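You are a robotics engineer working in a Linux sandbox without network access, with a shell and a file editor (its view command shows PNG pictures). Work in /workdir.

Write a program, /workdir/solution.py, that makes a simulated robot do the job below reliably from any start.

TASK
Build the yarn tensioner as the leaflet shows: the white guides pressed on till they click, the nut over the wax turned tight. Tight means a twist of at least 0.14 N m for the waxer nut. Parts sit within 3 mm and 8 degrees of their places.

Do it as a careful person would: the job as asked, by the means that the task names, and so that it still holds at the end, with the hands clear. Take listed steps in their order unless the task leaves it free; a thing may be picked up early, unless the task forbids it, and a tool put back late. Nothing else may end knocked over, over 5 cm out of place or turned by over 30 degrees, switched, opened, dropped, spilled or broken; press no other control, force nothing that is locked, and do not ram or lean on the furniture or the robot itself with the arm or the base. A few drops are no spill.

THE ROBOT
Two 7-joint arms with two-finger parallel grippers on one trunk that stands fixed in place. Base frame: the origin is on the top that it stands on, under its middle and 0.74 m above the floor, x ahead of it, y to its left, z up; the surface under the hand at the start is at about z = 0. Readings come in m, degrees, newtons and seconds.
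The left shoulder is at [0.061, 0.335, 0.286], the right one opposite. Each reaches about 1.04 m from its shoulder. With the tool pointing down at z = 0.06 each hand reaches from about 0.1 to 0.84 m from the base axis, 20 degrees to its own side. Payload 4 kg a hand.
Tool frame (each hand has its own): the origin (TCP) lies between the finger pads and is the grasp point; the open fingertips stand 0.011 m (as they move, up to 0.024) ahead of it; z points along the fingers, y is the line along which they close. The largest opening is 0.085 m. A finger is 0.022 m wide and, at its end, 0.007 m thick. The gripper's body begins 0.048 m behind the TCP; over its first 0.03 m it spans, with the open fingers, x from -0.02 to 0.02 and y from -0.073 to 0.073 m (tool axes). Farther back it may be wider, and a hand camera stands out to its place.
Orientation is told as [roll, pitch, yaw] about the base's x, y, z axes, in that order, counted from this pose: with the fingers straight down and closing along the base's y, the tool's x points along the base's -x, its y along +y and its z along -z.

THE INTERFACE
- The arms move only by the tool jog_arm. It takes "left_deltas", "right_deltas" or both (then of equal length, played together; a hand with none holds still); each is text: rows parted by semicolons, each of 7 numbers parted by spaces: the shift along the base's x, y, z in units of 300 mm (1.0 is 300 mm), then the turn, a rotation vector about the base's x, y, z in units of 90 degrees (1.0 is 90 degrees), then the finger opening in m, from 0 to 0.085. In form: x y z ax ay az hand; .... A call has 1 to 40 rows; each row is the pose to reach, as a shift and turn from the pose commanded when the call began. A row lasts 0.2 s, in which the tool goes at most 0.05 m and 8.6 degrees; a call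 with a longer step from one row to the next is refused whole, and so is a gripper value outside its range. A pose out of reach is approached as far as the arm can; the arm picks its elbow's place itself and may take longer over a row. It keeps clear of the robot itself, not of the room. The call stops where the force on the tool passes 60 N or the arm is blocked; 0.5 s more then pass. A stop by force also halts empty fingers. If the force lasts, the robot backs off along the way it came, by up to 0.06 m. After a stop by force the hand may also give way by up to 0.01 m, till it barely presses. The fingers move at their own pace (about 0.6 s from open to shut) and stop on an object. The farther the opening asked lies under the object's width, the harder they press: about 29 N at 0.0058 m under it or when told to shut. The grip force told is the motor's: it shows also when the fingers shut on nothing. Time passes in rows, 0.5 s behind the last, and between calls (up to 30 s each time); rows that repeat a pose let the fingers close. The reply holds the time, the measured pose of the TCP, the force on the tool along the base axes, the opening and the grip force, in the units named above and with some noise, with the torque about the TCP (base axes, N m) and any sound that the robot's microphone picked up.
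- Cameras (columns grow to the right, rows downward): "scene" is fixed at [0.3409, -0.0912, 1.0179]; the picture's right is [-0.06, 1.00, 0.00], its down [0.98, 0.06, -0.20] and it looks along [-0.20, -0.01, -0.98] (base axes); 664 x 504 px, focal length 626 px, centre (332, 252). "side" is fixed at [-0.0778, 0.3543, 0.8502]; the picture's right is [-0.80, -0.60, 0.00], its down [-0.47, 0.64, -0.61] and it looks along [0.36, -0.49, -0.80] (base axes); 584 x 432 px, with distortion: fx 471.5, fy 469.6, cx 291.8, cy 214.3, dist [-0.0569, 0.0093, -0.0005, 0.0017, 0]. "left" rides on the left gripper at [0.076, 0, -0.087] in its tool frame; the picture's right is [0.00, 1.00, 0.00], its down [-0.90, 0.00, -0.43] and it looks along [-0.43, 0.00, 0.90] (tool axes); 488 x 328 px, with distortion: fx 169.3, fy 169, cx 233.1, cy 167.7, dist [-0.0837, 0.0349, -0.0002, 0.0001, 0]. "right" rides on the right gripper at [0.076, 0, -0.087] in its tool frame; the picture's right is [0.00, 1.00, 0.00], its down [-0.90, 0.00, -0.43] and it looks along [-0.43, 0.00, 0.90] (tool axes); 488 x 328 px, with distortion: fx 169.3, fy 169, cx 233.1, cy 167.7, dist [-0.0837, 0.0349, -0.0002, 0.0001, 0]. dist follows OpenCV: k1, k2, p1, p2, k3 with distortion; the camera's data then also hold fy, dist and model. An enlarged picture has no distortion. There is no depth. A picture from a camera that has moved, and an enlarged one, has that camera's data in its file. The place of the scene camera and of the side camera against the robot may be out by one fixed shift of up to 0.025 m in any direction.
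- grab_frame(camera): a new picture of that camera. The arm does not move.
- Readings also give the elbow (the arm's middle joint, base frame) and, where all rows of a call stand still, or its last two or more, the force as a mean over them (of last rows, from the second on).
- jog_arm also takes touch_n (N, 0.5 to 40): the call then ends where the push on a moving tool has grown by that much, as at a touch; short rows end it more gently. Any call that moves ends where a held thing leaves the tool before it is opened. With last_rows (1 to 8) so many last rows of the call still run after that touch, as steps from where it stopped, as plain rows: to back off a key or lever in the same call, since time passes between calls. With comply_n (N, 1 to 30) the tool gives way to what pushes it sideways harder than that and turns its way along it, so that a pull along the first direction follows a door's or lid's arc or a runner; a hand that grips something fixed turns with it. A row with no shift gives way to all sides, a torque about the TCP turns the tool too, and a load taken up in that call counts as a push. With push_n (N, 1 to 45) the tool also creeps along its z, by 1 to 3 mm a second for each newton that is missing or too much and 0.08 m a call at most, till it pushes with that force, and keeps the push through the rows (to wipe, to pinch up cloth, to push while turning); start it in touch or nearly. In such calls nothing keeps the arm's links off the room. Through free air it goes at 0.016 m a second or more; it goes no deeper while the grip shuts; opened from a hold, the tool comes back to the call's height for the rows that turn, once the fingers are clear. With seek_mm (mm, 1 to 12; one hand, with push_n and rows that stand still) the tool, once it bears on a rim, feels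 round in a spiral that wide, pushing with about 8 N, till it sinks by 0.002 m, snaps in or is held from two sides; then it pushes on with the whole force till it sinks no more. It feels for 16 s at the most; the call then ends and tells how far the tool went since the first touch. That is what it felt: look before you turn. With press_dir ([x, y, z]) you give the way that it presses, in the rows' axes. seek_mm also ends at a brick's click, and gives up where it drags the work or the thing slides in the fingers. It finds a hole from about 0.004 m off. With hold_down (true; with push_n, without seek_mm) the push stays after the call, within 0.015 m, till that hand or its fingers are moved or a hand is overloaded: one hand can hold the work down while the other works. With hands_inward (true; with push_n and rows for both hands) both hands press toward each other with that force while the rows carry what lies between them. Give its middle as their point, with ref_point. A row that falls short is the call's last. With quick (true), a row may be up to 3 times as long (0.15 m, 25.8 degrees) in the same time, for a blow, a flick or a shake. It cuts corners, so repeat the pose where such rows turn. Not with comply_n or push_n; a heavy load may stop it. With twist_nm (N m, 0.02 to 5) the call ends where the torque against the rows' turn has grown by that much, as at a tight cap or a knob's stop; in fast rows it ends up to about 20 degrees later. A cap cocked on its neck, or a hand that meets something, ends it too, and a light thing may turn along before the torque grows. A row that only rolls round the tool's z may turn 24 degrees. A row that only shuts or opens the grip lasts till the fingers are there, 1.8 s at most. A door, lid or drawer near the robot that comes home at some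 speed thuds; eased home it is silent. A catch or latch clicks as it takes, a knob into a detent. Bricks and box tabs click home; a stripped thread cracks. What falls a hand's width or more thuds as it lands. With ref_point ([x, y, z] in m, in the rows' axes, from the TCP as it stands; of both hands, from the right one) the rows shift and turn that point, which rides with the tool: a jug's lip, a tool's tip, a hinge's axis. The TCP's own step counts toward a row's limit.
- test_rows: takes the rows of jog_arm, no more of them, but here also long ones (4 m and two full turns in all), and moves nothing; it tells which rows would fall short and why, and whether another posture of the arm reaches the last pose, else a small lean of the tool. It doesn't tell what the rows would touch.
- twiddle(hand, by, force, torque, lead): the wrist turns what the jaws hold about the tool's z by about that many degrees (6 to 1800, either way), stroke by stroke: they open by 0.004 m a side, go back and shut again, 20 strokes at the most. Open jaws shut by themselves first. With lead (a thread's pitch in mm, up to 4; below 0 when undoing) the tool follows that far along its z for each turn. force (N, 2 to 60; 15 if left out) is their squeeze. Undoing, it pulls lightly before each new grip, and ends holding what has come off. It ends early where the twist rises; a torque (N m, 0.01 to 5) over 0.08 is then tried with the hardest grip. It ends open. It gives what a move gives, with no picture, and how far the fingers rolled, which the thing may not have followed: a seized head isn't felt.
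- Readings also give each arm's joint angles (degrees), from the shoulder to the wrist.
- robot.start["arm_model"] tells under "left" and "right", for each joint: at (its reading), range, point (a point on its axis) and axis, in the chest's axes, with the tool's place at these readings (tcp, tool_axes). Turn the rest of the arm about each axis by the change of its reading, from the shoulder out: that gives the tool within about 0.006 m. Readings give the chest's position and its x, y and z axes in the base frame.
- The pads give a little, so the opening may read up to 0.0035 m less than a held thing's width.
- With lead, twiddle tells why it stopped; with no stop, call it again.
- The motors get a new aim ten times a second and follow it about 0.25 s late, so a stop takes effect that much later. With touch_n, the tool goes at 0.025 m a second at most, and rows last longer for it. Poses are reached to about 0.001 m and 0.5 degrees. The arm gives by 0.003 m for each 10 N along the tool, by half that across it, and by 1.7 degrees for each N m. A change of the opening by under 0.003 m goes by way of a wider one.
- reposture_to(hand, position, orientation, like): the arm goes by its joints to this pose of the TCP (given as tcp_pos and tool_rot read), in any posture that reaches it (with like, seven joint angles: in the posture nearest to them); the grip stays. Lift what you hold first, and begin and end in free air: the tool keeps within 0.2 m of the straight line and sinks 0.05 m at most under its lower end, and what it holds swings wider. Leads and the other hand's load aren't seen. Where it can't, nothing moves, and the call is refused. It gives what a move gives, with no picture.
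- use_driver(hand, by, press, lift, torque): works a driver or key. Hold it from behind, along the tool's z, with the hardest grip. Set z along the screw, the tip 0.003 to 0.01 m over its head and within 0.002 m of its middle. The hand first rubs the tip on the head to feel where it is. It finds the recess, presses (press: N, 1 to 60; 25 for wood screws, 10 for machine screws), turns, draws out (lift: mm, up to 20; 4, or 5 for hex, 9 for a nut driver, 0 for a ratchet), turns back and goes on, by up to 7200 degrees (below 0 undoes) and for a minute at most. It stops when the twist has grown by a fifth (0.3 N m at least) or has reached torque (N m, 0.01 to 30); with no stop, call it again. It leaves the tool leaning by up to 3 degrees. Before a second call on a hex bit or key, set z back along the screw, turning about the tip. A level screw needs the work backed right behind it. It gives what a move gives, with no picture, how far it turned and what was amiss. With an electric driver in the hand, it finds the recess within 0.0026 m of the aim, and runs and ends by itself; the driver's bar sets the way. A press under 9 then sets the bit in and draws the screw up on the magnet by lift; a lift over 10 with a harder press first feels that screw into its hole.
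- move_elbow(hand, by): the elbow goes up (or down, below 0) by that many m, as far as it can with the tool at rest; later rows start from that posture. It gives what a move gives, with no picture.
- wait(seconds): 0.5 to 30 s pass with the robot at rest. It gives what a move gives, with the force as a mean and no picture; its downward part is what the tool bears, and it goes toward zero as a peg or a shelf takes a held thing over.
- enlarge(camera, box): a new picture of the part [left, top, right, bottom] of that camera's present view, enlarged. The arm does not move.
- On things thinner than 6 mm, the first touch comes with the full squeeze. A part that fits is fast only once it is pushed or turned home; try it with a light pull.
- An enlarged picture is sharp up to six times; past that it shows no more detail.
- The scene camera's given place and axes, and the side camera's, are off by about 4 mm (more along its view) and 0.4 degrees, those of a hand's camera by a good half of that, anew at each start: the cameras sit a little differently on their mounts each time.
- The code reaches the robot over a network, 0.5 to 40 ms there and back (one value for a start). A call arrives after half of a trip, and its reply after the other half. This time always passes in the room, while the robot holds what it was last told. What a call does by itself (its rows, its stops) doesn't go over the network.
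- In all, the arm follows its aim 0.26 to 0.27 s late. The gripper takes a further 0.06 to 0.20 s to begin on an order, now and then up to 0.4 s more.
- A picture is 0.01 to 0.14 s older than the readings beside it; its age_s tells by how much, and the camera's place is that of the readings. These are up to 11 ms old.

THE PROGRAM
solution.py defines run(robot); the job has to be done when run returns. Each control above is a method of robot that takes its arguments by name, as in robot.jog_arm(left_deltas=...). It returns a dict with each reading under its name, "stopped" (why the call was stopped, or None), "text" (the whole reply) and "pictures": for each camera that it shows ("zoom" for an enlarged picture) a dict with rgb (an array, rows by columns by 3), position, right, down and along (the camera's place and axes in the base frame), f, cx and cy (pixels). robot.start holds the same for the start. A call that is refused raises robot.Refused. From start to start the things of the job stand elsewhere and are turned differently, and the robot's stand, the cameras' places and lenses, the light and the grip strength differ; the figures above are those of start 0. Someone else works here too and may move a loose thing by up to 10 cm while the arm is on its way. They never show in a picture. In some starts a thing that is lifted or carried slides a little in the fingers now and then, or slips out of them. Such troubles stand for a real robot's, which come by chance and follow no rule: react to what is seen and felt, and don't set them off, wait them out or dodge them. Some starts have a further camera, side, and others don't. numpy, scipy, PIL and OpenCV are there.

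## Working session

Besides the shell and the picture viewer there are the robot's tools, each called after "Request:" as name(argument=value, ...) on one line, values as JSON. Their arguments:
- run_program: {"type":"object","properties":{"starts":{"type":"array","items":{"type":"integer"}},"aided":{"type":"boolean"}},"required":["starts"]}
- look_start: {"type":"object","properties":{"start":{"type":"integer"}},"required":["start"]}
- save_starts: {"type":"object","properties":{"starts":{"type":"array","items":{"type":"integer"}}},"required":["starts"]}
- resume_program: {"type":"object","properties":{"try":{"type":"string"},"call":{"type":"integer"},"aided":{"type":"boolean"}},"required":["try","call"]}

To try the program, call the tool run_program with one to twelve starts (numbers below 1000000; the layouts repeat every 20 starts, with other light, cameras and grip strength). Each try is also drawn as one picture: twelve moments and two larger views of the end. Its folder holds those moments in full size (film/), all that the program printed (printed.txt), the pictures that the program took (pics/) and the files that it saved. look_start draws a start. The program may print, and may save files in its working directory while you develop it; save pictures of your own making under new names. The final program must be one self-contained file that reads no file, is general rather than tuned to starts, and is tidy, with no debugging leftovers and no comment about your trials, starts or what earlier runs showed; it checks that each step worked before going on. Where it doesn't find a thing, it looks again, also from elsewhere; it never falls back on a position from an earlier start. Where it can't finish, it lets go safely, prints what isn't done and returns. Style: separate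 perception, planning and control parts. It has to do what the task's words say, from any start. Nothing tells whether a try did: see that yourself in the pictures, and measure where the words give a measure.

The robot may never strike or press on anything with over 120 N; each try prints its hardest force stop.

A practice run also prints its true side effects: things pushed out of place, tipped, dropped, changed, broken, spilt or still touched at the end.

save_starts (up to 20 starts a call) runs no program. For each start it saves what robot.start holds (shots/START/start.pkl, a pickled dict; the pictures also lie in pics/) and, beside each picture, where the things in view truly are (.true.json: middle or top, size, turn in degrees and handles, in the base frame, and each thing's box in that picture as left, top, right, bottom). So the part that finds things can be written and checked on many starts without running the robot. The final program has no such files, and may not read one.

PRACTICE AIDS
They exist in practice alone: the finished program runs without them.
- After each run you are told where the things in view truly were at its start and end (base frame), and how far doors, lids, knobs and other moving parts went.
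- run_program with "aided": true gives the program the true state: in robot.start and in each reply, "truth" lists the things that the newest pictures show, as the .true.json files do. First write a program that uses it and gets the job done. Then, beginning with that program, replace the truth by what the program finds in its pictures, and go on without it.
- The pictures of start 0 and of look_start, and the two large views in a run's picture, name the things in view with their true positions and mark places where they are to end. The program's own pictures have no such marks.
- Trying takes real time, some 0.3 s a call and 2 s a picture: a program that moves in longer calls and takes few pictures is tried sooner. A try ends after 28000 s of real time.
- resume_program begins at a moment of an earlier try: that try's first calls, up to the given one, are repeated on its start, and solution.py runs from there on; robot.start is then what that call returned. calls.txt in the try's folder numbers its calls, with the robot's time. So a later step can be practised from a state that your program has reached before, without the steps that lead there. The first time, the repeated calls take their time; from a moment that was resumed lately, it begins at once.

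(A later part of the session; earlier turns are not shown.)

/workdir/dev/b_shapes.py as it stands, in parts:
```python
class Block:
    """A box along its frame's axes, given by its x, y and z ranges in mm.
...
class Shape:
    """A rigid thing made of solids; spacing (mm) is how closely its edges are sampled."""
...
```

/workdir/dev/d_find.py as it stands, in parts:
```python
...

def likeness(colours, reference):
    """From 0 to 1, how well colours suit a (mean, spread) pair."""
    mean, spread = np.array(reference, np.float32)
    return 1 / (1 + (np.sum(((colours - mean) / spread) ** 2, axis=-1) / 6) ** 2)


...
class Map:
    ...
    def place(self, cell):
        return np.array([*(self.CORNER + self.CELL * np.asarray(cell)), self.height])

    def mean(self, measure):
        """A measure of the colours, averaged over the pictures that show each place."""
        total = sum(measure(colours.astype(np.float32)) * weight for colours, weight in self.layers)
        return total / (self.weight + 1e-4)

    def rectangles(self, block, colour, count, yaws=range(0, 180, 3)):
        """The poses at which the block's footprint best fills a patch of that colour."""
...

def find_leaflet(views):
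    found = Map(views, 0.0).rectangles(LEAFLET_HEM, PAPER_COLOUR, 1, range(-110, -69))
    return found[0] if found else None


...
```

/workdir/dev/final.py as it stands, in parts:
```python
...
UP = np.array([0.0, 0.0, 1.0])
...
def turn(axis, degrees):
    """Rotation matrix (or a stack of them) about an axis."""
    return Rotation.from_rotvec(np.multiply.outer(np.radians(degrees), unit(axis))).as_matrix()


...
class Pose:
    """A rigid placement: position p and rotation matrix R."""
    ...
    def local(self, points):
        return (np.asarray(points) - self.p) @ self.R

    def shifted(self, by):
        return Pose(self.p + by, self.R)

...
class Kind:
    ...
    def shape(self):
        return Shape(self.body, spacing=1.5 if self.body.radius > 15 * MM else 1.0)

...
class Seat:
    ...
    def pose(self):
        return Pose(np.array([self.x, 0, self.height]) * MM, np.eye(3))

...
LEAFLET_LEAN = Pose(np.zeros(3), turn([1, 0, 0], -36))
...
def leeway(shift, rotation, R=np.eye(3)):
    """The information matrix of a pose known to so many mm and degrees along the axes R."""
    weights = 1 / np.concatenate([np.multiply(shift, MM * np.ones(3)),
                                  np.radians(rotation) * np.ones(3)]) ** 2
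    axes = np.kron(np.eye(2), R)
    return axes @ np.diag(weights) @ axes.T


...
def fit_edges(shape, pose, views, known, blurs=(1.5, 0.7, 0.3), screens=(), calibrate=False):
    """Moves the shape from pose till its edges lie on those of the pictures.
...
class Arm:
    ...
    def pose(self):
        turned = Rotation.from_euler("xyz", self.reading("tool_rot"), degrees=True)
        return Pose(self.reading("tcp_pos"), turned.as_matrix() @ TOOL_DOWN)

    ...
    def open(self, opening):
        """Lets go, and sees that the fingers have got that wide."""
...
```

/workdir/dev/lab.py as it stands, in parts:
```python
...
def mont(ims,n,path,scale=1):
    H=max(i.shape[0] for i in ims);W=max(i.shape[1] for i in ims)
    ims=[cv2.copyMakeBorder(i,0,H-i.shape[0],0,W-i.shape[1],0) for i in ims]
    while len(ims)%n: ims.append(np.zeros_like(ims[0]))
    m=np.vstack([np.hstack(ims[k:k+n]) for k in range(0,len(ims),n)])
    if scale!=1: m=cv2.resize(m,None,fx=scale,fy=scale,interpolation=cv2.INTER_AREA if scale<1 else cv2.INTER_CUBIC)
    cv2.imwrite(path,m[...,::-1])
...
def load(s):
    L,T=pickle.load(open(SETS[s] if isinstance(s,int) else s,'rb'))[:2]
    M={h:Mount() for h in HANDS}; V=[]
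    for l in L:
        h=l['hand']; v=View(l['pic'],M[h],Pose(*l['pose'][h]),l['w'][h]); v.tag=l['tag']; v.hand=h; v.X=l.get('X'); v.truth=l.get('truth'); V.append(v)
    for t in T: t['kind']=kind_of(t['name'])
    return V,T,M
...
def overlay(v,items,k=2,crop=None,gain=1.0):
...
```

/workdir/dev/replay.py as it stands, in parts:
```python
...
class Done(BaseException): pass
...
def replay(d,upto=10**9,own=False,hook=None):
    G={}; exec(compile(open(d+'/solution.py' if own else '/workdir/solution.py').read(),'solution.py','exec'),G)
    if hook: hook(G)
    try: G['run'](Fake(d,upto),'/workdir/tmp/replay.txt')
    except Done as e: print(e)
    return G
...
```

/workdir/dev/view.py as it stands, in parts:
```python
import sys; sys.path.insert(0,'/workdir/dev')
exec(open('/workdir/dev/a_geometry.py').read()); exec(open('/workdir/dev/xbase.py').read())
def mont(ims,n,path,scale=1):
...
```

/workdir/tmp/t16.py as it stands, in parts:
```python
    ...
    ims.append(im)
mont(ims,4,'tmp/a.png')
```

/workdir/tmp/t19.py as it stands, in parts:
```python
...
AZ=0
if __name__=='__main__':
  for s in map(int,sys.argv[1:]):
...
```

```bash
cd /workdir; cat dev/lab.py; ls shots | tr '\n' ' '; python - <<'E'
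import json,glob
for s in range(20):
    T=json.load(open(glob.glob(f'/workdir/shots/{s}/pics/*scene.true.json')[0])); T=T if isinstance(T,list) else T['things']
    print(s,[(t['name'][:14],[round(x*1e3) for x in t.get('centre',t.get('top'))[:2]],round(t.get('yaw',0))) for t in T if 'leaf' in t['name'] or 'bed' in t['name']])
E
```

```text
import sys, pickle, time, glob, os
for _f in os.environ.get('PARTS','a_geometry b_shapes b_parts d_view d_find').split():
    if os.path.exists(f'/workdir/dev/{_f}.py'): exec(compile(open(f'/workdir/dev/{_f}.py').read(),_f,'exec'))
np.set_printoptions(precision=2,suppress=True,linewidth=190)
def mont(ims,n,path,scale=1):
    H=max(i.shape[0] for i in ims);W=max(i.shape[1] for i in ims)
    ims=[cv2.copyMakeBorder(i,0,H-i.shape[0],0,W-i.shape[1],0) for i in ims]
    while len(ims)%n: ims.append(np.zeros_like(ims[0]))
    m=np.vstack([np.hstack(ims[k:k+n]) for k in range(0,len(ims),n)])
    if scale!=1: m=cv2.resize(m,None,fx=scale,fy=scale,interpolation=cv2.INTER_AREA if scale<1 else cv2.INTER_CUBIC)
    cv2.imwrite(path,m[...,::-1])
SETS={int(p.split('start')[1].split('/')[0]):p for p in glob.glob('/workdir/runs/00[56]_start*/log.pkl')}
NAME={'steel':'disc','brass':'cup','red':'red','blue':'blue','wax roll':'wax','wax cover':'cover','porcelain':'guide','waxer nut':'nut','tensioner bed':'bed','tensioner leaflet':'leaflet','waxer parts':'board','disc board':'board'}
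def kind_of(n): return next((v for k,v in NAME.items() if n.startswith(k)),n)
def load(s):
    L,T=pickle.load(open(SETS[s] if isinstance(s,int) else s,'rb'))[:2]
    M={h:Mount() for h in HANDS}; V=[]
    for l in L:
        h=l['hand']; v=View(l['pic'],M[h],Pose(*l['pose'][h]),l['w'][h]); v.tag=l['tag']; v.hand=h; v.X=l.get('X'); v.truth=l.get('truth'); V.append(v)
    for t in T: t['kind']=kind_of(t['name'])
    return V,T,M
def bed_truth(T):
    t=[t for t in T if t['kind']=='bed'][0]; return Pose(np.array([*t['centre'][:2],0.]),turn(UP,t['yaw']))
def overlay(v,items,k=2,crop=None,gain=1.0):
    im=cv2.convertScaleAbs(cv2.resize(v.rgb,None,fx=k,fy=k,interpolation=cv2.INTER_CUBIC),alpha=gain)
    for shape,pose in items:
        P=pose.apply(shape.edges(pose.local(v.camera.p))[0]); P=P[v.sees(P)]
        for u in (v.project(P)+.5)*k-.5: cv2.circle(im,tuple(int(x*16) for x in u),12,(255,0,255),-1,cv2.LINE_AA,4)
    if crop is not None:
        X,r=crop; u=(v.project(X)+.5)*k; r=int(r/v.pixel_size(X)*k)
        im=cv2.getRectSubPix(im,(2*r,2*r),(float(u[0]),float(u[1])))
    return im
FLAT=lambda s=10,a=3: leeway((s,s,.01),(.01,.01,a))
KN=dict(guide=GUIDE,disc=DISC,cup=CUP,red=RED,blue=BLUE,wax=WAX,cover=COVER,nut=NUT); NK={v:k for k,v in KN.items()}; SHAPES={k:v.shape for k,v in KN.items()}
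def yaw_of(P): return np.degrees(np.arctan2(P.R[1,0],P.R[0,0]))
def tilt_of(P): return angle_between(P.axis,UP)
def scene_of(T,parts=False):
    sc=Scene([IDENTITY.shifted([.06,y,0]) for y in(.33,-.33)])
    flat=lambda t:Pose(np.array([*t['centre'][:2],0.]),turn(UP,t['yaw']))
    sc.boards=[flat(t) for t in T if t['kind']=='board']; sc.bed=bed_truth(T)
    L=flat([t for t in T if t['kind']=='leaflet'][0]); sc.leaflet=L.shifted(L.R@[0,-.096,0])
    return sc
0 1 10 11 12 13 14 15 16 17 18 19 2 3 4 5 6 7 8 9 0 [('tensioner bed', [181, -85], -58), ('tensioner leaf', [531, -51], -88)]
1 [('tensioner bed', [345, -10], -90), ('tensioner leaf', [645, -23], -90)]
2 [('tensioner bed', [231, -98], 127), ('tensioner leaf', [596, -67], -90)]
3 [('tensioner bed', [321, -28], -89), ('tensioner leaf', [642, -33], -91)]
4 [('tensioner bed', [315, -82], -90), ('tensioner leaf', [643, -56], -91)]
5 [('tensioner bed', [333, -49], -14), ('tensioner leaf', [635, -15], -88)]
6 [('tensioner bed', [176, -188], 165), ('tensioner leaf', [634, -94], -94)]
7 [('tensioner bed', [234, -203], 173), ('tensioner leaf', [578, -172], -92)]
8 [('tensioner bed', [218, -75], 60), ('tensioner leaf', [568, -129], -87)]
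9 [('tensioner bed', [295, -10], -90), ('tensioner leaf', [575, 1], -87)]
10 [('tensioner bed', [239, 11], -92), ('tensioner leaf', [540, 58], -88)]
11 [('tensioner bed', [327, -27], 89), ('tensioner leaf', [596, -63], -89)]
12 [('tensioner bed', [227, -32], -22), ('tensioner leaf', [590, -25], -87)]
13 [('tensioner bed', [314, -266], -175), ('tensioner leaf', [640, -197], -91)]
14 [('tensioner bed', [298, -170], -91), ('tensioner leaf', [585, -160], -90)]
15 [('tensioner bed', [209, 69], 174), ('tensioner leaf', [628, 168], -91)]
16 [('tensioner bed', [306, -5], -86), ('tensioner leaf', [535, -10], -90)]
17 [('tensioner bed', [198, -53], -180), ('tensioner leaf', [584, 55], -90)]
18 [('tensioner bed', [379, -30], 32), ('tensioner leaf', [635, 40], -90)]
19 [('tensioner bed', [175, -135], -3), ('tensioner leaf', [635, -10], -90)]
```

View /workdir/runs/011_start33/film.png

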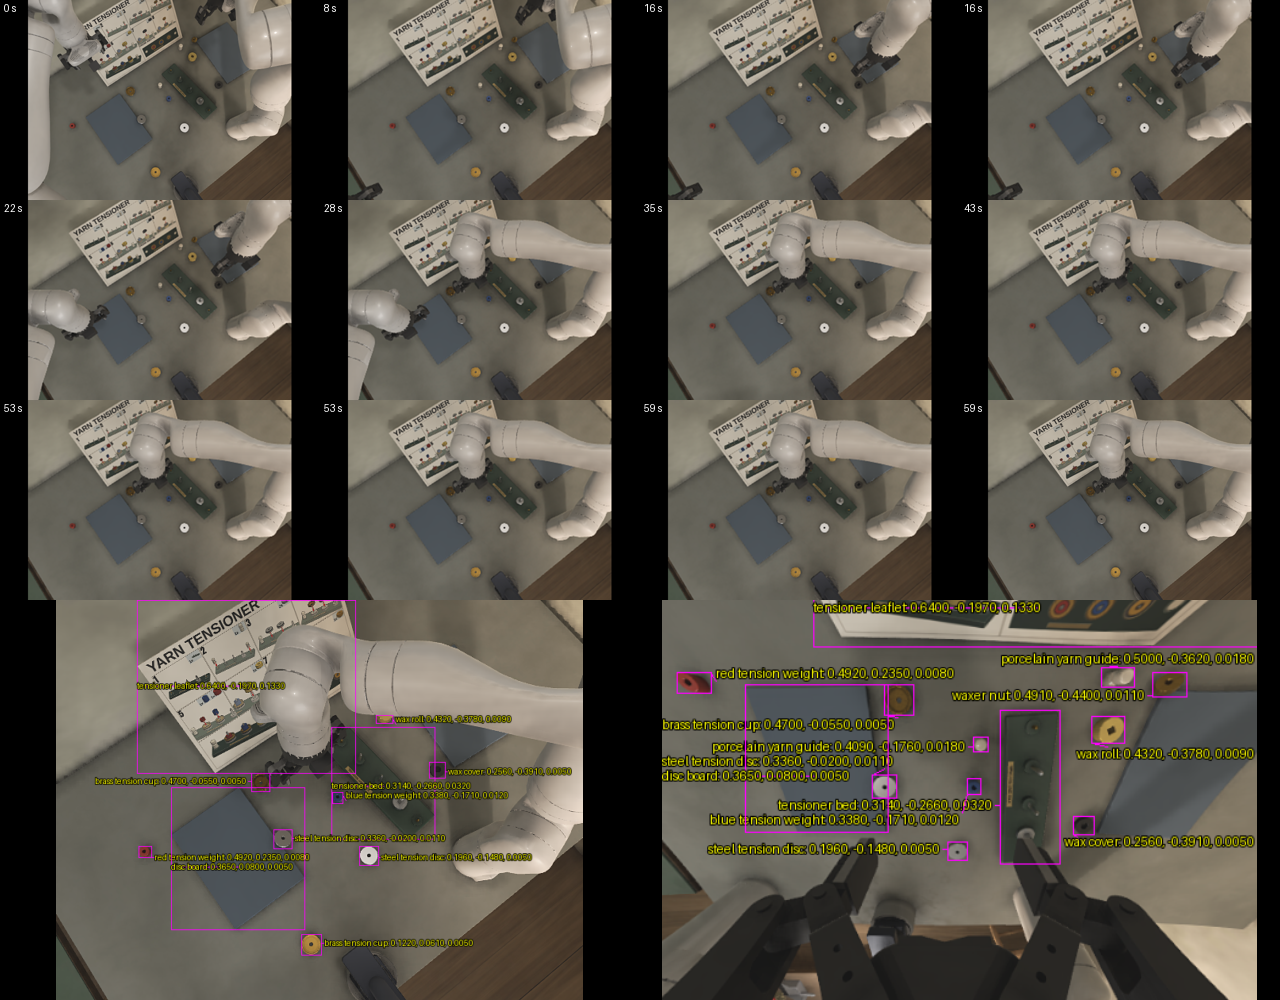

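```bash
cd /workdir; cat > tmp/t31.py <<'E'
import sys; sys.path.insert(0,'dev'); from replay import *
import pickle
out={}
for d in sys.argv[1:]:
    got=[]
    def hook(G):
        def f(views): got.append(views); raise Done('ok')
        G['find_leaflet']=f
    G=replay('runs/'+d,hook=hook)
    V=got[0]; m=G['Map'](V,0.0)
    lk=m.mean(lambda c:G['likeness'](c,G['PAPER_COLOUR'])); L=m.mean(lambda c:c[...,0])
    im=np.dstack([np.clip(128+150*L,0,255)]*3).astype(np.uint8); im[...,2]=np.maximum(im[...,2]*.5,lk*255)
    im[m.weight<1e-3]=(60,0,0)
    r=m.rectangles(G['LEAFLET_HEM'],G['PAPER_COLOUR'],3,range(-110,-69))
    print(d,[(p.p*1e3).round() for p in r])
    out[d]=im
cv2.imwrite('tmp/a.png',cv2.resize(np.hstack(list(out.values())),None,fx=.8,fy=.8,interpolation=cv2.INTER_AREA))
E
OMP_NUM_THREADS=1 python tmp/t31.py 011_start33 011_start35 011_start27 011_start38
```

```text
built 0 real 1 cpu 2
ok
011_start33 [array([748., 549.,   0.]), array([748., 533.,   0.]), array([748., 517.,   0.])]
built 0 real 1 cpu 5
ok
011_start35 [array([538., 178.,   0.]), array([538., 162.,   0.]), array([539., 194.,   0.])]
built 0 real 0 cpu 9
ok
011_start27 [array([ 486., -176.,    0.]), array([ 486., -160.,    0.]), array([ 485., -192.,    0.])]
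built 0 real 0 cpu 12
ok
011_start38 [array([544.,  41.,   0.]), array([544.,  25.,   0.]), array([544.,  57.,   0.])]
```

View /workdir/tmp/a.png

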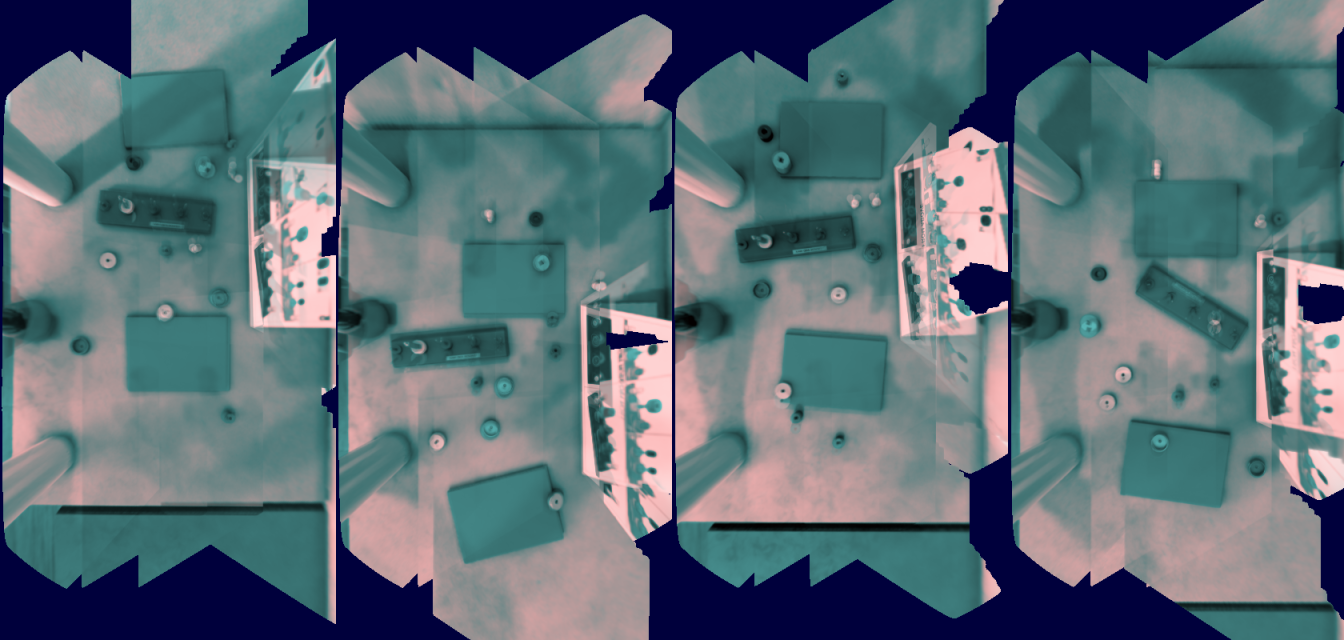

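```bash
cd /workdir; cat > tmp/t32.py <<'E'
import sys; sys.path.insert(0,'dev'); from replay import *
import pickle,glob
ims=[]
for d in sorted(glob.glob('runs/011_*'))+sorted(glob.glob('runs/009_*')):
    got=[]
    def hook(G):
        def f(views): got.append(views); raise Done('ok')
        G['find_leaflet']=f
    import io,contextlib
    with contextlib.redirect_stdout(io.StringIO()): G=replay(d,hook=hook)
    if not got: continue
    V=got[0]; m=G['Map'](V,0.0); turn,UP=G['turn'],G['UP']
    def paper(c): return G['likeness'](c,G['PAPER_COLOUR'])
    def busy(c): return cv2.GaussianBlur(np.minimum(np.hypot(*np.gradient(c[...,0])),0.08),(0,0),12)
    def printed(c): return paper(c)*np.clip(busy(c)/0.015-0.5,0,1)
    o=[d[5:]]
    for meas in (paper,printed):
        seen=(m.weight>1e-3).astype(np.float32)
        image=cv2.resize(np.dstack([seen*m.mean(meas),seen]).astype(np.float32),None,fx=.5,fy=.5,interpolation=cv2.INTER_AREA)
        inner=np.array([105,3]); side=460; F=[]
        for yaw in range(-110,-69):
            R=turn(UP,yaw)[:2,:2]; warp=np.column_stack([R,np.array(image.shape[1::-1])/2-R@[side/2,side/2]])
            t=cv2.warpAffine(image,warp,(side,side),flags=cv2.INTER_LINEAR|cv2.WARP_INVERSE_MAP)
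            inside,whole=(cv2.boxFilter(t,-1,tuple(map(int,s)),normalize=False) for s in (inner,inner+8))
            sc=inside[...,0]/(.7*inside[...,1]+.3*inner.prod())-(whole-inside)[...,0]/((whole-inside)[...,1]+20)
            for _ in range(4):
                _,b,_,cell=cv2.minMaxLoc(sc); F.append((b,m.place(2*warp@[*cell,1]+.5)[:2]*1e3,yaw)); cv2.ellipse(sc,cell,(40,5),0,0,360,-1,-1)
        F.sort(key=lambda f:-f[0]); a=F[0]; b=next((f for f in F if abs(f[1][0]-a[1][0])>25 or abs(f[1][1]-a[1][1])>250),(0,np.zeros(2),0))
        o.append(f'{a[0]:.2f} {a[1].round()} {a[2]} / {b[0]:.2f} {b[1].round()} {b[2]}')
    print(' | '.join(o),flush=True); ims.append(np.clip(m.mean(printed)*255,0,255).astype(np.uint8)[::2,::2])
cv2.imwrite('tmp/a.png',np.vstack([np.hstack(ims[:6]),np.hstack(ims[6:12])]))
E
OMP_NUM_THREADS=1 python tmp/t32.py
```

```text
011_start20 | 0.32 [484. -44.] -87 / 0.27 [442. -49.] -89 | 0.34 [665. 479.] -89 / 0.32 [484. -44.] -87
011_start22 | 0.58 [509. -71.] -90 / 0.24 [591. -68.] -92 | 0.59 [509. -71.] -90 / 0.27 [ 593. -163.] -90
011_start26 | 0.51 [550. -86.] -95 / 0.22 [575.  53.] -101 | 0.52 [547. -86.] -94 / 0.23 [573.  21.] -101
011_start27 | 0.52 [ 491. -176.] -92 / 0.23 [ 549. -171.] -90 | 0.52 [ 491. -176.] -92 / 0.24 [ 549. -147.] -90
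011_start29 | 0.52 [489.  -6.] -88 / 0.34 [547. -28.] -87 | 0.53 [489.  -6.] -88 / 0.34 [547. -28.] -87
011_start30 | 0.44 [447.  53.] -88 / 0.26 [495.  37.] -87 | 0.47 [447.  49.] -88 / 0.27 [492. 105.] -87
011_start31 | 0.50 [509. -63.] -90 / 0.27 [569. -67.] -90 | 0.51 [509. -63.] -90 / 0.27 [ 569. -115.] -90
011_start33 | 0.44 [753. 549.] -90 / 0.43 [ 550. -190.] -92 | 0.45 [753. 545.] -90 / 0.44 [ 550. -190.] -92
011_start35 | 0.56 [543. 178.] -92 / 0.29 [629. 282.] -94 | 0.56 [543. 178.] -92 / 0.30 [632. 325.] -94
011_start36 | 0.46 [445. -11.] -90 / 0.44 [489. -11.] -90 | 0.49 [445. -11.] -90 / 0.44 [489. -11.] -90
011_start37 | 0.51 [497.  57.] -90 / 0.32 [585.  29.] -90 | 0.52 [497.  57.] -90 / 0.32 [585.  29.] -90
011_start38 | 0.59 [549.  41.] -90 / 0.26 [625.  57.] -90 | 0.59 [549.  41.] -90 / 0.26 [625.  57.] -90
009_start1 | 0.56 [561. -27.] -90 / 0.23 [-43. 233.] -90 | 0.56 [561. -27.] -90 / 0.22 [ 653. -251.] -90
009_start4 | 0.54 [556. -55.] -91 / 0.34 [757. 832.] -93 | 0.56 [556. -55.] -91 / 0.40 [753. 589.] -90
009_start5 | 0.50 [549. -15.] -90 / 0.31 [633. -23.] -90 | 0.50 [549. -15.] -90 / 0.31 [633. -23.] -90
```

View /workdir/tmp/a.png

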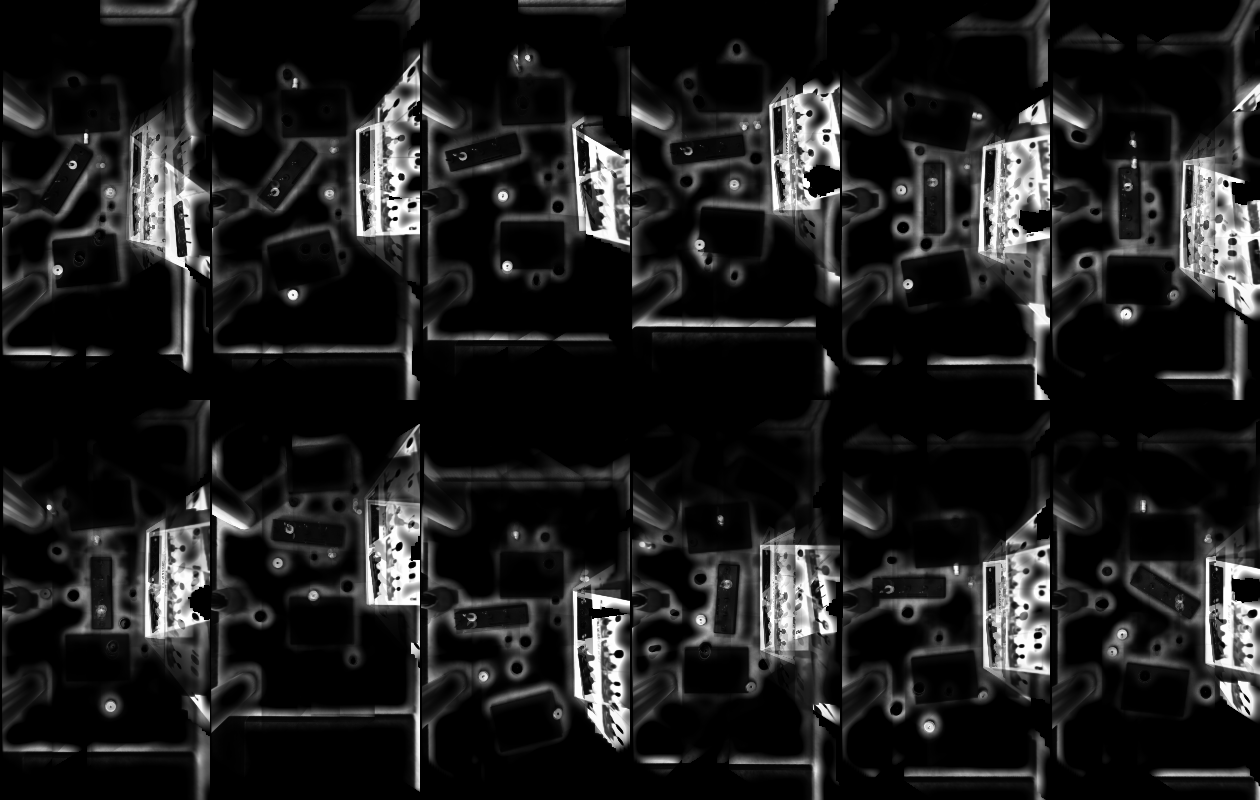

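```bash
cd /workdir; cat > tmp/t33.py <<'E'
import sys; sys.path.insert(0,'dev'); from replay import *
import pickle,glob,io,contextlib,json
if not os.path.exists('tmp/leafmaps.pkl'):
    D={}
    for d in sorted(glob.glob('runs/011_*'))+sorted(glob.glob('runs/009_*')):
        got=[]
        def hook(G):
            def f(views): got.append(views); raise Done('ok')
            G['find_leaflet']=f
        with contextlib.redirect_stdout(io.StringIO()): G=replay(d,hook=hook)
        m=G['Map'](got[0],0.0)
        paper=lambda c:G['likeness'](c,G['PAPER_COLOUR'])
        edge=lambda c:np.minimum(np.hypot(*np.gradient(c[...,0])),0.08)/0.08
        D[d]=dict(seen=(m.weight>1e-3).astype(np.float32),paper=m.mean(paper),edge=m.mean(edge),light=m.mean(lambda c:c[...,0]))
    pickle.dump(D,open('tmp/leafmaps.pkl','wb'))
D=pickle.load(open('tmp/leafmaps.pkl','rb'))
exec(open('dev/a_geometry.py').read())
place=lambda c:np.array([-.08,-.8])+.002*np.asarray(c)
def run(M,feats):
    side=460;F=[]
    for yaw in range(-110,-69):
        sc=0
        for name,w,(y0,y1) in feats:
            image=cv2.resize(np.dstack([M['seen']*M[name],M['seen']]).astype(np.float32),None,fx=.5,fy=.5,interpolation=cv2.INTER_AREA)
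            inner=np.array([105,int(round((y1-y0)/8))*2+1])
            R=turn(UP,yaw)[:2,:2]; warp=np.column_stack([R,np.array(image.shape[1::-1])/2-R@[side/2,side/2]])
            w2=warp.copy(); w2[:,2]+=R@[0,(y0+y1)/8]
            t=cv2.warpAffine(image,w2,(side,side),flags=cv2.INTER_LINEAR|cv2.WARP_INVERSE_MAP)
            inside,whole=(cv2.boxFilter(t,-1,tuple(map(int,s)),normalize=False) for s in (inner,inner+8))
            sc=sc+w*(inside[...,0]/(.7*inside[...,1]+.3*inner.prod())-(whole-inside)[...,0]/((whole-inside)[...,1]+20))
        for _ in range(4):
            _,b,_,cell=cv2.minMaxLoc(sc); F.append((b,place(2*warp@[*cell,1]+.5)*1e3,yaw)); cv2.ellipse(sc,cell,(40,5),0,0,360,-1,-1)
    F.sort(key=lambda f:-f[0]); a=F[0]; b=next((f for f in F if abs(f[1][0]-a[1][0])>25 or abs(f[1][1]-a[1][1])>250),(0,np.zeros(2),0))
    return a,b
for d,M in D.items():
    s=int(d.split('start')[1])%20
    T=json.load(open(glob.glob(f'shots/{s}/pics/*scene.true.json')[0])); T=T if isinstance(T,list) else T['things']
    t=[t for t in T if 'leaflet' in t['name']][0]; h=(np.array(t['centre'])+turn(UP,t['yaw'])@[0,-.096,0])[:2]*1e3
    o=[d[5:]]
    for feats in ([('edge',1,(-4,80))],[('edge',1,(-4,80)),('paper',1,(0,10))],[('edge',2,(-4,60)),('paper',1,(0,10))]):
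        a,b=run(M,feats); o.append(f'{a[0]:.2f} {(a[1]-h).round()} {a[2]-t["yaw"]:.0f} / {b[0]:.2f} {(b[1]-h).round()}'.ljust(44))
    print(' | '.join(o),flush=True)
E
OMP_NUM_THREADS=1 python tmp/t33.py
```

```text
011_start20 | 0.30 [170. 235.] -2 / 0.28 [  2. -17.]       | 0.54 [  3. -19.] -1 / 0.47 [175. 221.]       | 0.80 [176. 222.] -4 / 0.67 [  3. -15.]      
011_start22 | 0.28 [ -1. -33.] 1 / 0.22 [99.  1.]          | 0.73 [5. 4.] 0 / 0.42 [86.  7.]              | 1.01 [  3. -27.] -1 / 0.56 [ 86. -96.]      
011_start26 | 0.27 [-13. -26.] 2 / 0.26 [16. 35.]          | 0.62 [  2. -38.] 0 / 0.33 [142.  61.]        | 1.02 [  3. -30.] 0 / 0.41 [59. 36.]         
011_start27 | 0.22 [ -8. -31.] 0 / 0.19 [ 205. -110.]      | 0.64 [  0. -31.] 0 / 0.34 [64. 18.]          | 0.89 [  0. -31.] 0 / 0.49 [ 62. -78.]       
011_start29 | 0.23 [-250.   49.] -3 / 0.21 [-19. -49.]     | 0.67 [2. 6.] -1 / 0.41 [57. 31.]             | 0.94 [ 2. 10.] -1 / 0.57 [ 63. -51.]        
011_start30 | 0.25 [ -3. -44.] 1 / 0.21 [263.  95.]        | 0.69 [ -0. -18.] 0 / 0.33 [258. 116.]        | 0.88 [ -0. -18.] 0 / 0.57 [261.  95.]       
011_start31 | 0.22 [-186.   83.] -3 / 0.22 [ 181. -176.]   | 0.62 [ 1. 14.] -1 / 0.38 [ 66. -18.]         | 0.96 [ 1. 10.] -1 / 0.59 [ 69. -18.]        
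011_start33 | 0.25 [-22.  21.] 0 / 0.22 [166. 167.]        | 0.58 [  1. -19.] 0 / 0.32 [62. 25.]          | 0.91 [ -3. -19.] 0 / 0.51 [167. 229.]       
011_start35 | 0.28 [ -1. -64.] 0 / 0.27 [109. 181.]        | 0.76 [ 4. -0.] 0 / 0.42 [101. 177.]          | 0.86 [  3. -68.] 0 / 0.55 [ 31. 181.]       
011_start36 | 0.27 [ -2. -21.] 0 / 0.21 [186. -57.]        | 0.66 [  1. -19.] -1 / 0.45 [ 42. -21.]       | 0.79 [  2. -21.] 0 / 0.66 [ 42. -21.]       
011_start37 | 0.23 [ 1. 18.] 0 / 0.19 [207.  43.]          | 0.66 [ 2. 15.] -1 / 0.37 [93. 26.]           | 0.77 [ 2. 15.] -1 / 0.51 [206.  35.]        
011_start38 | 0.32 [ -2. -11.] 0 / 0.20 [104. 260.]        | 0.79 [  2. -11.] 0 / 0.33 [  11. -280.]      | 0.84 [  2. -11.] 0 / 0.42 [ 29. 209.]       
009_start1 | 0.31 [-8. 36.] 0 / 0.19 [-645.  -64.]        | 0.63 [ 4. 16.] 0 / 0.32 [ 97. -23.]          | 0.96 [ 4. 16.] 0 / 0.49 [125. -18.]         
009_start4 | 0.33 [ -7. -16.] 0 / 0.20 [97. 33.]          | 0.74 [  1. -16.] 0 / 0.32 [86. 40.]          | 0.89 [  4. -16.] -1 / 0.45 [86. 40.]        
009_start5 | 0.28 [ -1. -14.] 0 / 0.22 [102.  32.]        | 0.73 [  3. -14.] 0 / 0.44 [86. 38.]          | 0.88 [  3. -13.] -1 / 0.49 [ 90. -56.]      
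```

```bash
cd /workdir; cat dev/b_shapes.py; python - <<'E'
import json,glob
T=json.load(open(glob.glob(f'/workdir/shots/0/pics/*scene.true.json')[0])); T=T if isinstance(T,list) else T['things']
print([t for t in T if 'leaf' in t['name']])
E
cat > tmp/t34.py <<'E'
import sys; sys.path.insert(0,'dev'); from replay import *
import pickle,glob,io,contextlib,json
d=sys.argv[1]; got=[]
def hook(G):
    def f(views): got.append(views); raise Done('ok')
    G['find_leaflet']=f
G=replay(d,hook=hook); V=got[0]
exec(open('dev/lab.py').read())
s=int(d.split('start')[1])%20
T=json.load(open(glob.glob(f'shots/{s}/pics/*scene.true.json')[0])); T=T if isinstance(T,list) else T['things']
t=[t for t in T if 'leaflet' in t['name']][0]; L=Pose(np.array([*t['centre'][:2],0]),turn(UP,t['yaw'])); L=L.shifted(L.R@[0,-.096,0])
PAGE=Shape(Block((-210,210),(0,0),(0,325)),spacing=8)
mont([overlay(v,[(PAGE,L@LEAFLET_LEAN)],1) for v in V],4,'tmp/a.png',.5)
E
OMP_NUM_THREADS=1 python tmp/t34.py runs/011_start20
```

```text
class Block:
    """A box along its frame's axes, given by its x, y and z ranges in mm.

    crispness tells how much its edges count in a fit."""

    def __init__(self, x, y, z, crispness=1.0):
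        self.crispness = crispness
        self.low, self.high = np.sort(np.array([x, y, z], float) * MM).T
        self.middle, self.half = (self.low + self.high) / 2, (self.high - self.low) / 2

    def distance(self, points):
        out = np.abs(points - self.middle) - self.half
        return np.linalg.norm(np.maximum(out, 0), axis=-1) + np.minimum(out.max(axis=-1), 0)

    def hides(self, points, eye, grown=-0.1 * MM):
        """Whether the box, grown a little, stands between each point and the eye."""
        ray = eye - points + 1e-12
        a, b = (self.low - grown - points) / ray, (self.high + grown - points) / ray
        enter, leave = np.minimum(a, b).max(axis=-1), np.maximum(a, b).min(axis=-1)
        return (enter < leave) & (leave > 0) & (enter < 1) & (self.half.min() + grown > 0)

    def edges(self, eye, spacing):
        """Points on the box's edges, their directions and the length that each stands for."""
        for along in np.flatnonzero(self.half > 0):
            count = int(np.ceil(2 * self.half[along] / spacing))
            steps = (np.arange(count) + 0.5) / count * 2 - 1
            signs = [[0] if i == along or self.half[i] == 0 else [-1, 1] for i in range(3)]
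            for corner in product(*signs):
                points = self.middle + self.half * (corner + np.outer(steps, np.eye(3)[along]))
                yield (points, np.tile(np.eye(3)[along], (count, 1)),
                       self.crispness * 2 * self.half[along] / count)

    def skin(self, spacing):
        """Points that cover the box's surface."""
        lines = [np.linspace(a, b, int(np.ceil((b - a) / spacing)) + 1)
                 for a, b in zip(self.low, self.high)]
        points = np.stack(np.meshgrid(*lines), axis=-1).reshape(-1, 3)
        return points[self.distance(points) > -1e-9]


class Lathe:
    """A turned solid about an upright axis at x, from its (radius, height) outline in mm.

    The outline runs from the bottom's middle outward, up, and back in. Its corners show as lines
    in a picture, except for the plain ones, which show only against the background."""
    CELL = 0.2 * MM

    def __init__(self, outline, x=0.0, plain=()):
        self.outline, self.at = np.array(outline, float) * MM, np.array([x * MM, 0.0, 0.0])
        self.plain = plain
        self.radius = self.outline[:, 0].max()
        self.bottom, self.top = self.outline[:, 1].min(), self.outline[:, 1].max()
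        cells = np.round((self.outline - [0, self.bottom]) / self.CELL).astype(np.int32)
        self.section = cv2.fillPoly(np.zeros(cells.max(axis=0)[::-1] + 2, np.uint8), [cells], 1)
        self.section = cv2.erode(np.pad(self.section, ((1, 1), (0, 0))), np.ones((3, 3), np.uint8))

    def distance(self, points):
        """Distance from the cylinder that just holds the solid."""
        local = points - self.at
        side = np.hypot(local[..., 0], local[..., 1]) - self.radius
        end = np.maximum(local[..., 2] - self.top, self.bottom - local[..., 2])
        return np.hypot(np.maximum(side, 0), np.maximum(end, 0)) + np.minimum(
            np.maximum(side, end), 0)

    def hides(self, points, eye):
        """Whether the solid stands between each point and the eye."""
        middle = self.at + UP * (self.bottom + self.top) / 2
        size = np.hypot(self.radius, (self.top - self.bottom) / 2)
        ray, hidden = unit(eye - points), np.zeros(len(points), bool)
        nearest = np.sum((middle - points) * ray, axis=1)
        near = np.linalg.norm(points + ray * nearest[:, None] - middle, axis=1) < size
        steps = np.maximum(nearest[near, None] + np.arange(-size, size, 0.7 * MM), 0)
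        x, y, z = np.moveaxis(points[near, None] - self.at + steps[..., None] * ray[near, None],
                              -1, 0)
        rows = np.clip((z - self.bottom) / self.CELL + 1.5, 0, self.section.shape[0] - 1)
        columns = np.minimum(np.hypot(x, y) / self.CELL + 0.5, self.section.shape[1] - 1)
        hidden[near] = self.section[rows.astype(int), columns.astype(int)].any(axis=1)
        return hidden

    def edges(self, eye, spacing):
        """Points on the creases and on the silhouette, as for a block."""
        eye = eye - self.at
        off, bearing = max(np.hypot(*eye[:2]), 1e-6), np.degrees(np.arctan2(eye[1], eye[0]))
        runs = np.roll(self.outline, -1, axis=0) - self.outline
        normals = unit(runs[:, ::-1] * [1, -1])
        for i, (radius, z) in enumerate(self.outline):
            if radius == 0:
                continue
            count = 4 * int(np.ceil(np.pi * radius / spacing / 2))
            angles = (np.arange(count) + 0.5) * 360 / count
            facing = [n[0] * (off * np.cos(np.radians(angles)) - radius) + n[1] * (eye[2] - z) > 0
                      for n in (normals[i - 1], normals[i])]
            angles = bearing + angles[facing[0] ^ facing[1] if i in self.plain
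                                      else facing[0] | facing[1]]
            yield (self.at + radius * heading(angles) + z * UP, heading(angles + 90),
                   2 * np.pi * radius / count)
            grazing = normals[i, 0] * radius + normals[i, 1] * (z - eye[2])
            if abs(grazing) < normals[i, 0] * off:
                count = int(np.ceil(np.linalg.norm(runs[i]) / spacing))
                r, h = (self.outline[i] + np.outer(np.arange(count) + 0.5, runs[i] / count)).T
                for side in (-1, 1):
                    out = heading(bearing + side * np.degrees(
                        np.arccos(grazing / (normals[i, 0] * off))))
                    yield (self.at + np.outer(r, out) + np.outer(h, UP),
                           np.tile(unit(runs[i, 0] * out + runs[i, 1] * UP), (count, 1)),
                           np.linalg.norm(runs[i]) / count)


class Shape:
    """A rigid thing made of solids; spacing (mm) is how closely its edges are sampled."""

    def __init__(self, *solids, spacing):
        self.solids, self.spacing = solids, spacing * MM

    def distance(self, points):
        return np.min([solid.distance(points) for solid in self.solids], axis=0)

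    def hides(self, points, eye):
        return np.any([solid.hides(points, eye) for solid in self.solids], axis=0)

    def edges(self, eye):
        """The edge points seen from the eye, their directions and their lengths as seen."""
        pieces = [piece for solid in self.solids for piece in solid.edges(eye, self.spacing)]
        points, directions = (np.concatenate([piece[i] for piece in pieces]) for i in (0, 1))
        lengths = np.concatenate([np.full(len(piece[0]), piece[2]) for piece in pieces])
        lengths *= np.linalg.norm(np.cross(directions, unit(eye - points)), axis=1)
        seen = ~self.hides(points, eye)
        return points[seen], directions[seen], lengths[seen]
[{'name': 'tensioner leaflet', 'centre': [0.531, -0.051, 0.133], 'size': [0.42, 0.193, 0.265], 'yaw': -88.0, 'tilt': 0, 'foot_top_z': [0.0, 0.265], 'box': [200, 438, 501, 504]}]
built 0 real 0 cpu 1
ok
```

View /workdir/tmp/a.png

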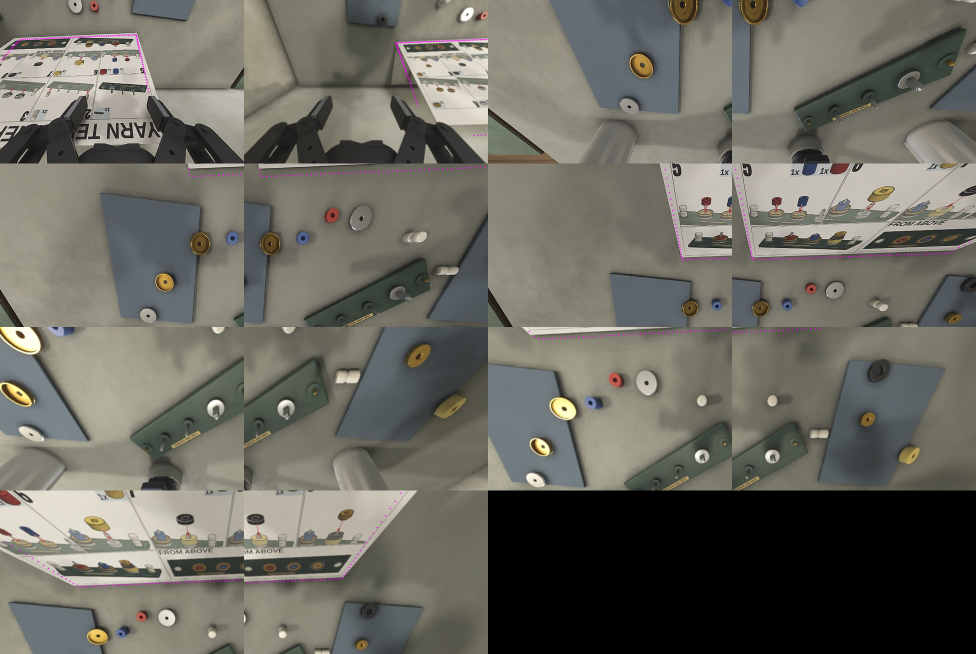

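```bash
cd /workdir; cat > tmp/t35.py <<'E'
import sys; sys.path.insert(0,'dev'); from replay import *
import pickle,glob,io,contextlib,json
exec(open('dev/lab.py').read())
def views_of(d):
    got=[]
    def hook(G):
        def f(views): got.append(views); raise Done('ok')
        G['find_leaflet']=f
    with contextlib.redirect_stdout(io.StringIO()): replay(d,hook=hook)
    return got[0]
def true_leaflet(d):
    s=int(d.split('start')[1])%20
    T=json.load(open(glob.glob(f'shots/{s}/pics/*scene.true.json')[0])); T=T if isinstance(T,list) else T['things']
    t=[t for t in T if 'leaflet' in t['name']][0]; L=Pose(np.array([*t['centre'][:2],0]),turn(UP,t['yaw'])); return L.shifted(L.R@[0,-.096,0])
if __name__=='__main__':
  for d in sorted(glob.glob('runs/011_*'))[:5]:
    V=views_of(d); L=true_leaflet(d); o=[]
    for lean in (20,24,28,30,32,36):
        P=Shape(Block((-210,210),(0,0),(0,300)),spacing=8); Q=Pose(np.zeros(3),turn([1,0,0],-lean))
        f=fit_edges(P,L@Q,V,leeway((6,6,2),(0.1,.1,1)),(3,1.5,.8)); o.append(f'{lean}: {f.score:.2f} {(L.local(f.pose.p)*1e3).round()}')
    print(d,' '.join(o),flush=True)
E
OMP_NUM_THREADS=1 python tmp/t35.py
```

```text
runs/011_start20 20: 0.43 [ 2.  5. -2.] 24: 0.47 [-1.  5. -1.] 28: 0.50 [-2.  5.  3.] 30: 0.50 [-6.  5.  3.] 32: 0.45 [-3.  4.  3.] 36: 0.44 [-5.  4.  3.]
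runs/011_start22 20: 0.69 [0. 3. 0.] 24: 0.73 [1. 3. 0.] 28: 0.78 [2. 3. 1.] 30: 0.78 [1. 2. 3.] 32: 0.73 [1. 2. 3.] 36: 0.71 [ 1.  3. -0.]
runs/011_start26 20: 0.71 [1. 2. 1.] 24: 0.74 [0. 2. 2.] 28: 0.75 [-3.  2.  1.] 30: 0.77 [-5.  2.  2.] 32: 0.75 [-5.  1.  3.] 36: 0.72 [1. 2. 2.]
runs/011_start27 20: 0.60 [-2.  3. -6.] 24: 0.63 [ 0.  3. -6.] 28: 0.68 [-0.  3. -6.] 30: 0.63 [ 0.  2. -2.] 32: 0.63 [1. 3. 0.] 36: 0.57 [ 3. -1. -0.]
runs/011_start29 20: 0.59 [-2.  1. -3.] 24: 0.63 [-2.  1. -3.] 28: 0.74 [-1.  1.  3.] 30: 0.74 [ 1.  1. -3.] 32: 0.73 [ 3.  1. -4.] 36: 0.68 [ 4.  1. -2.]
```

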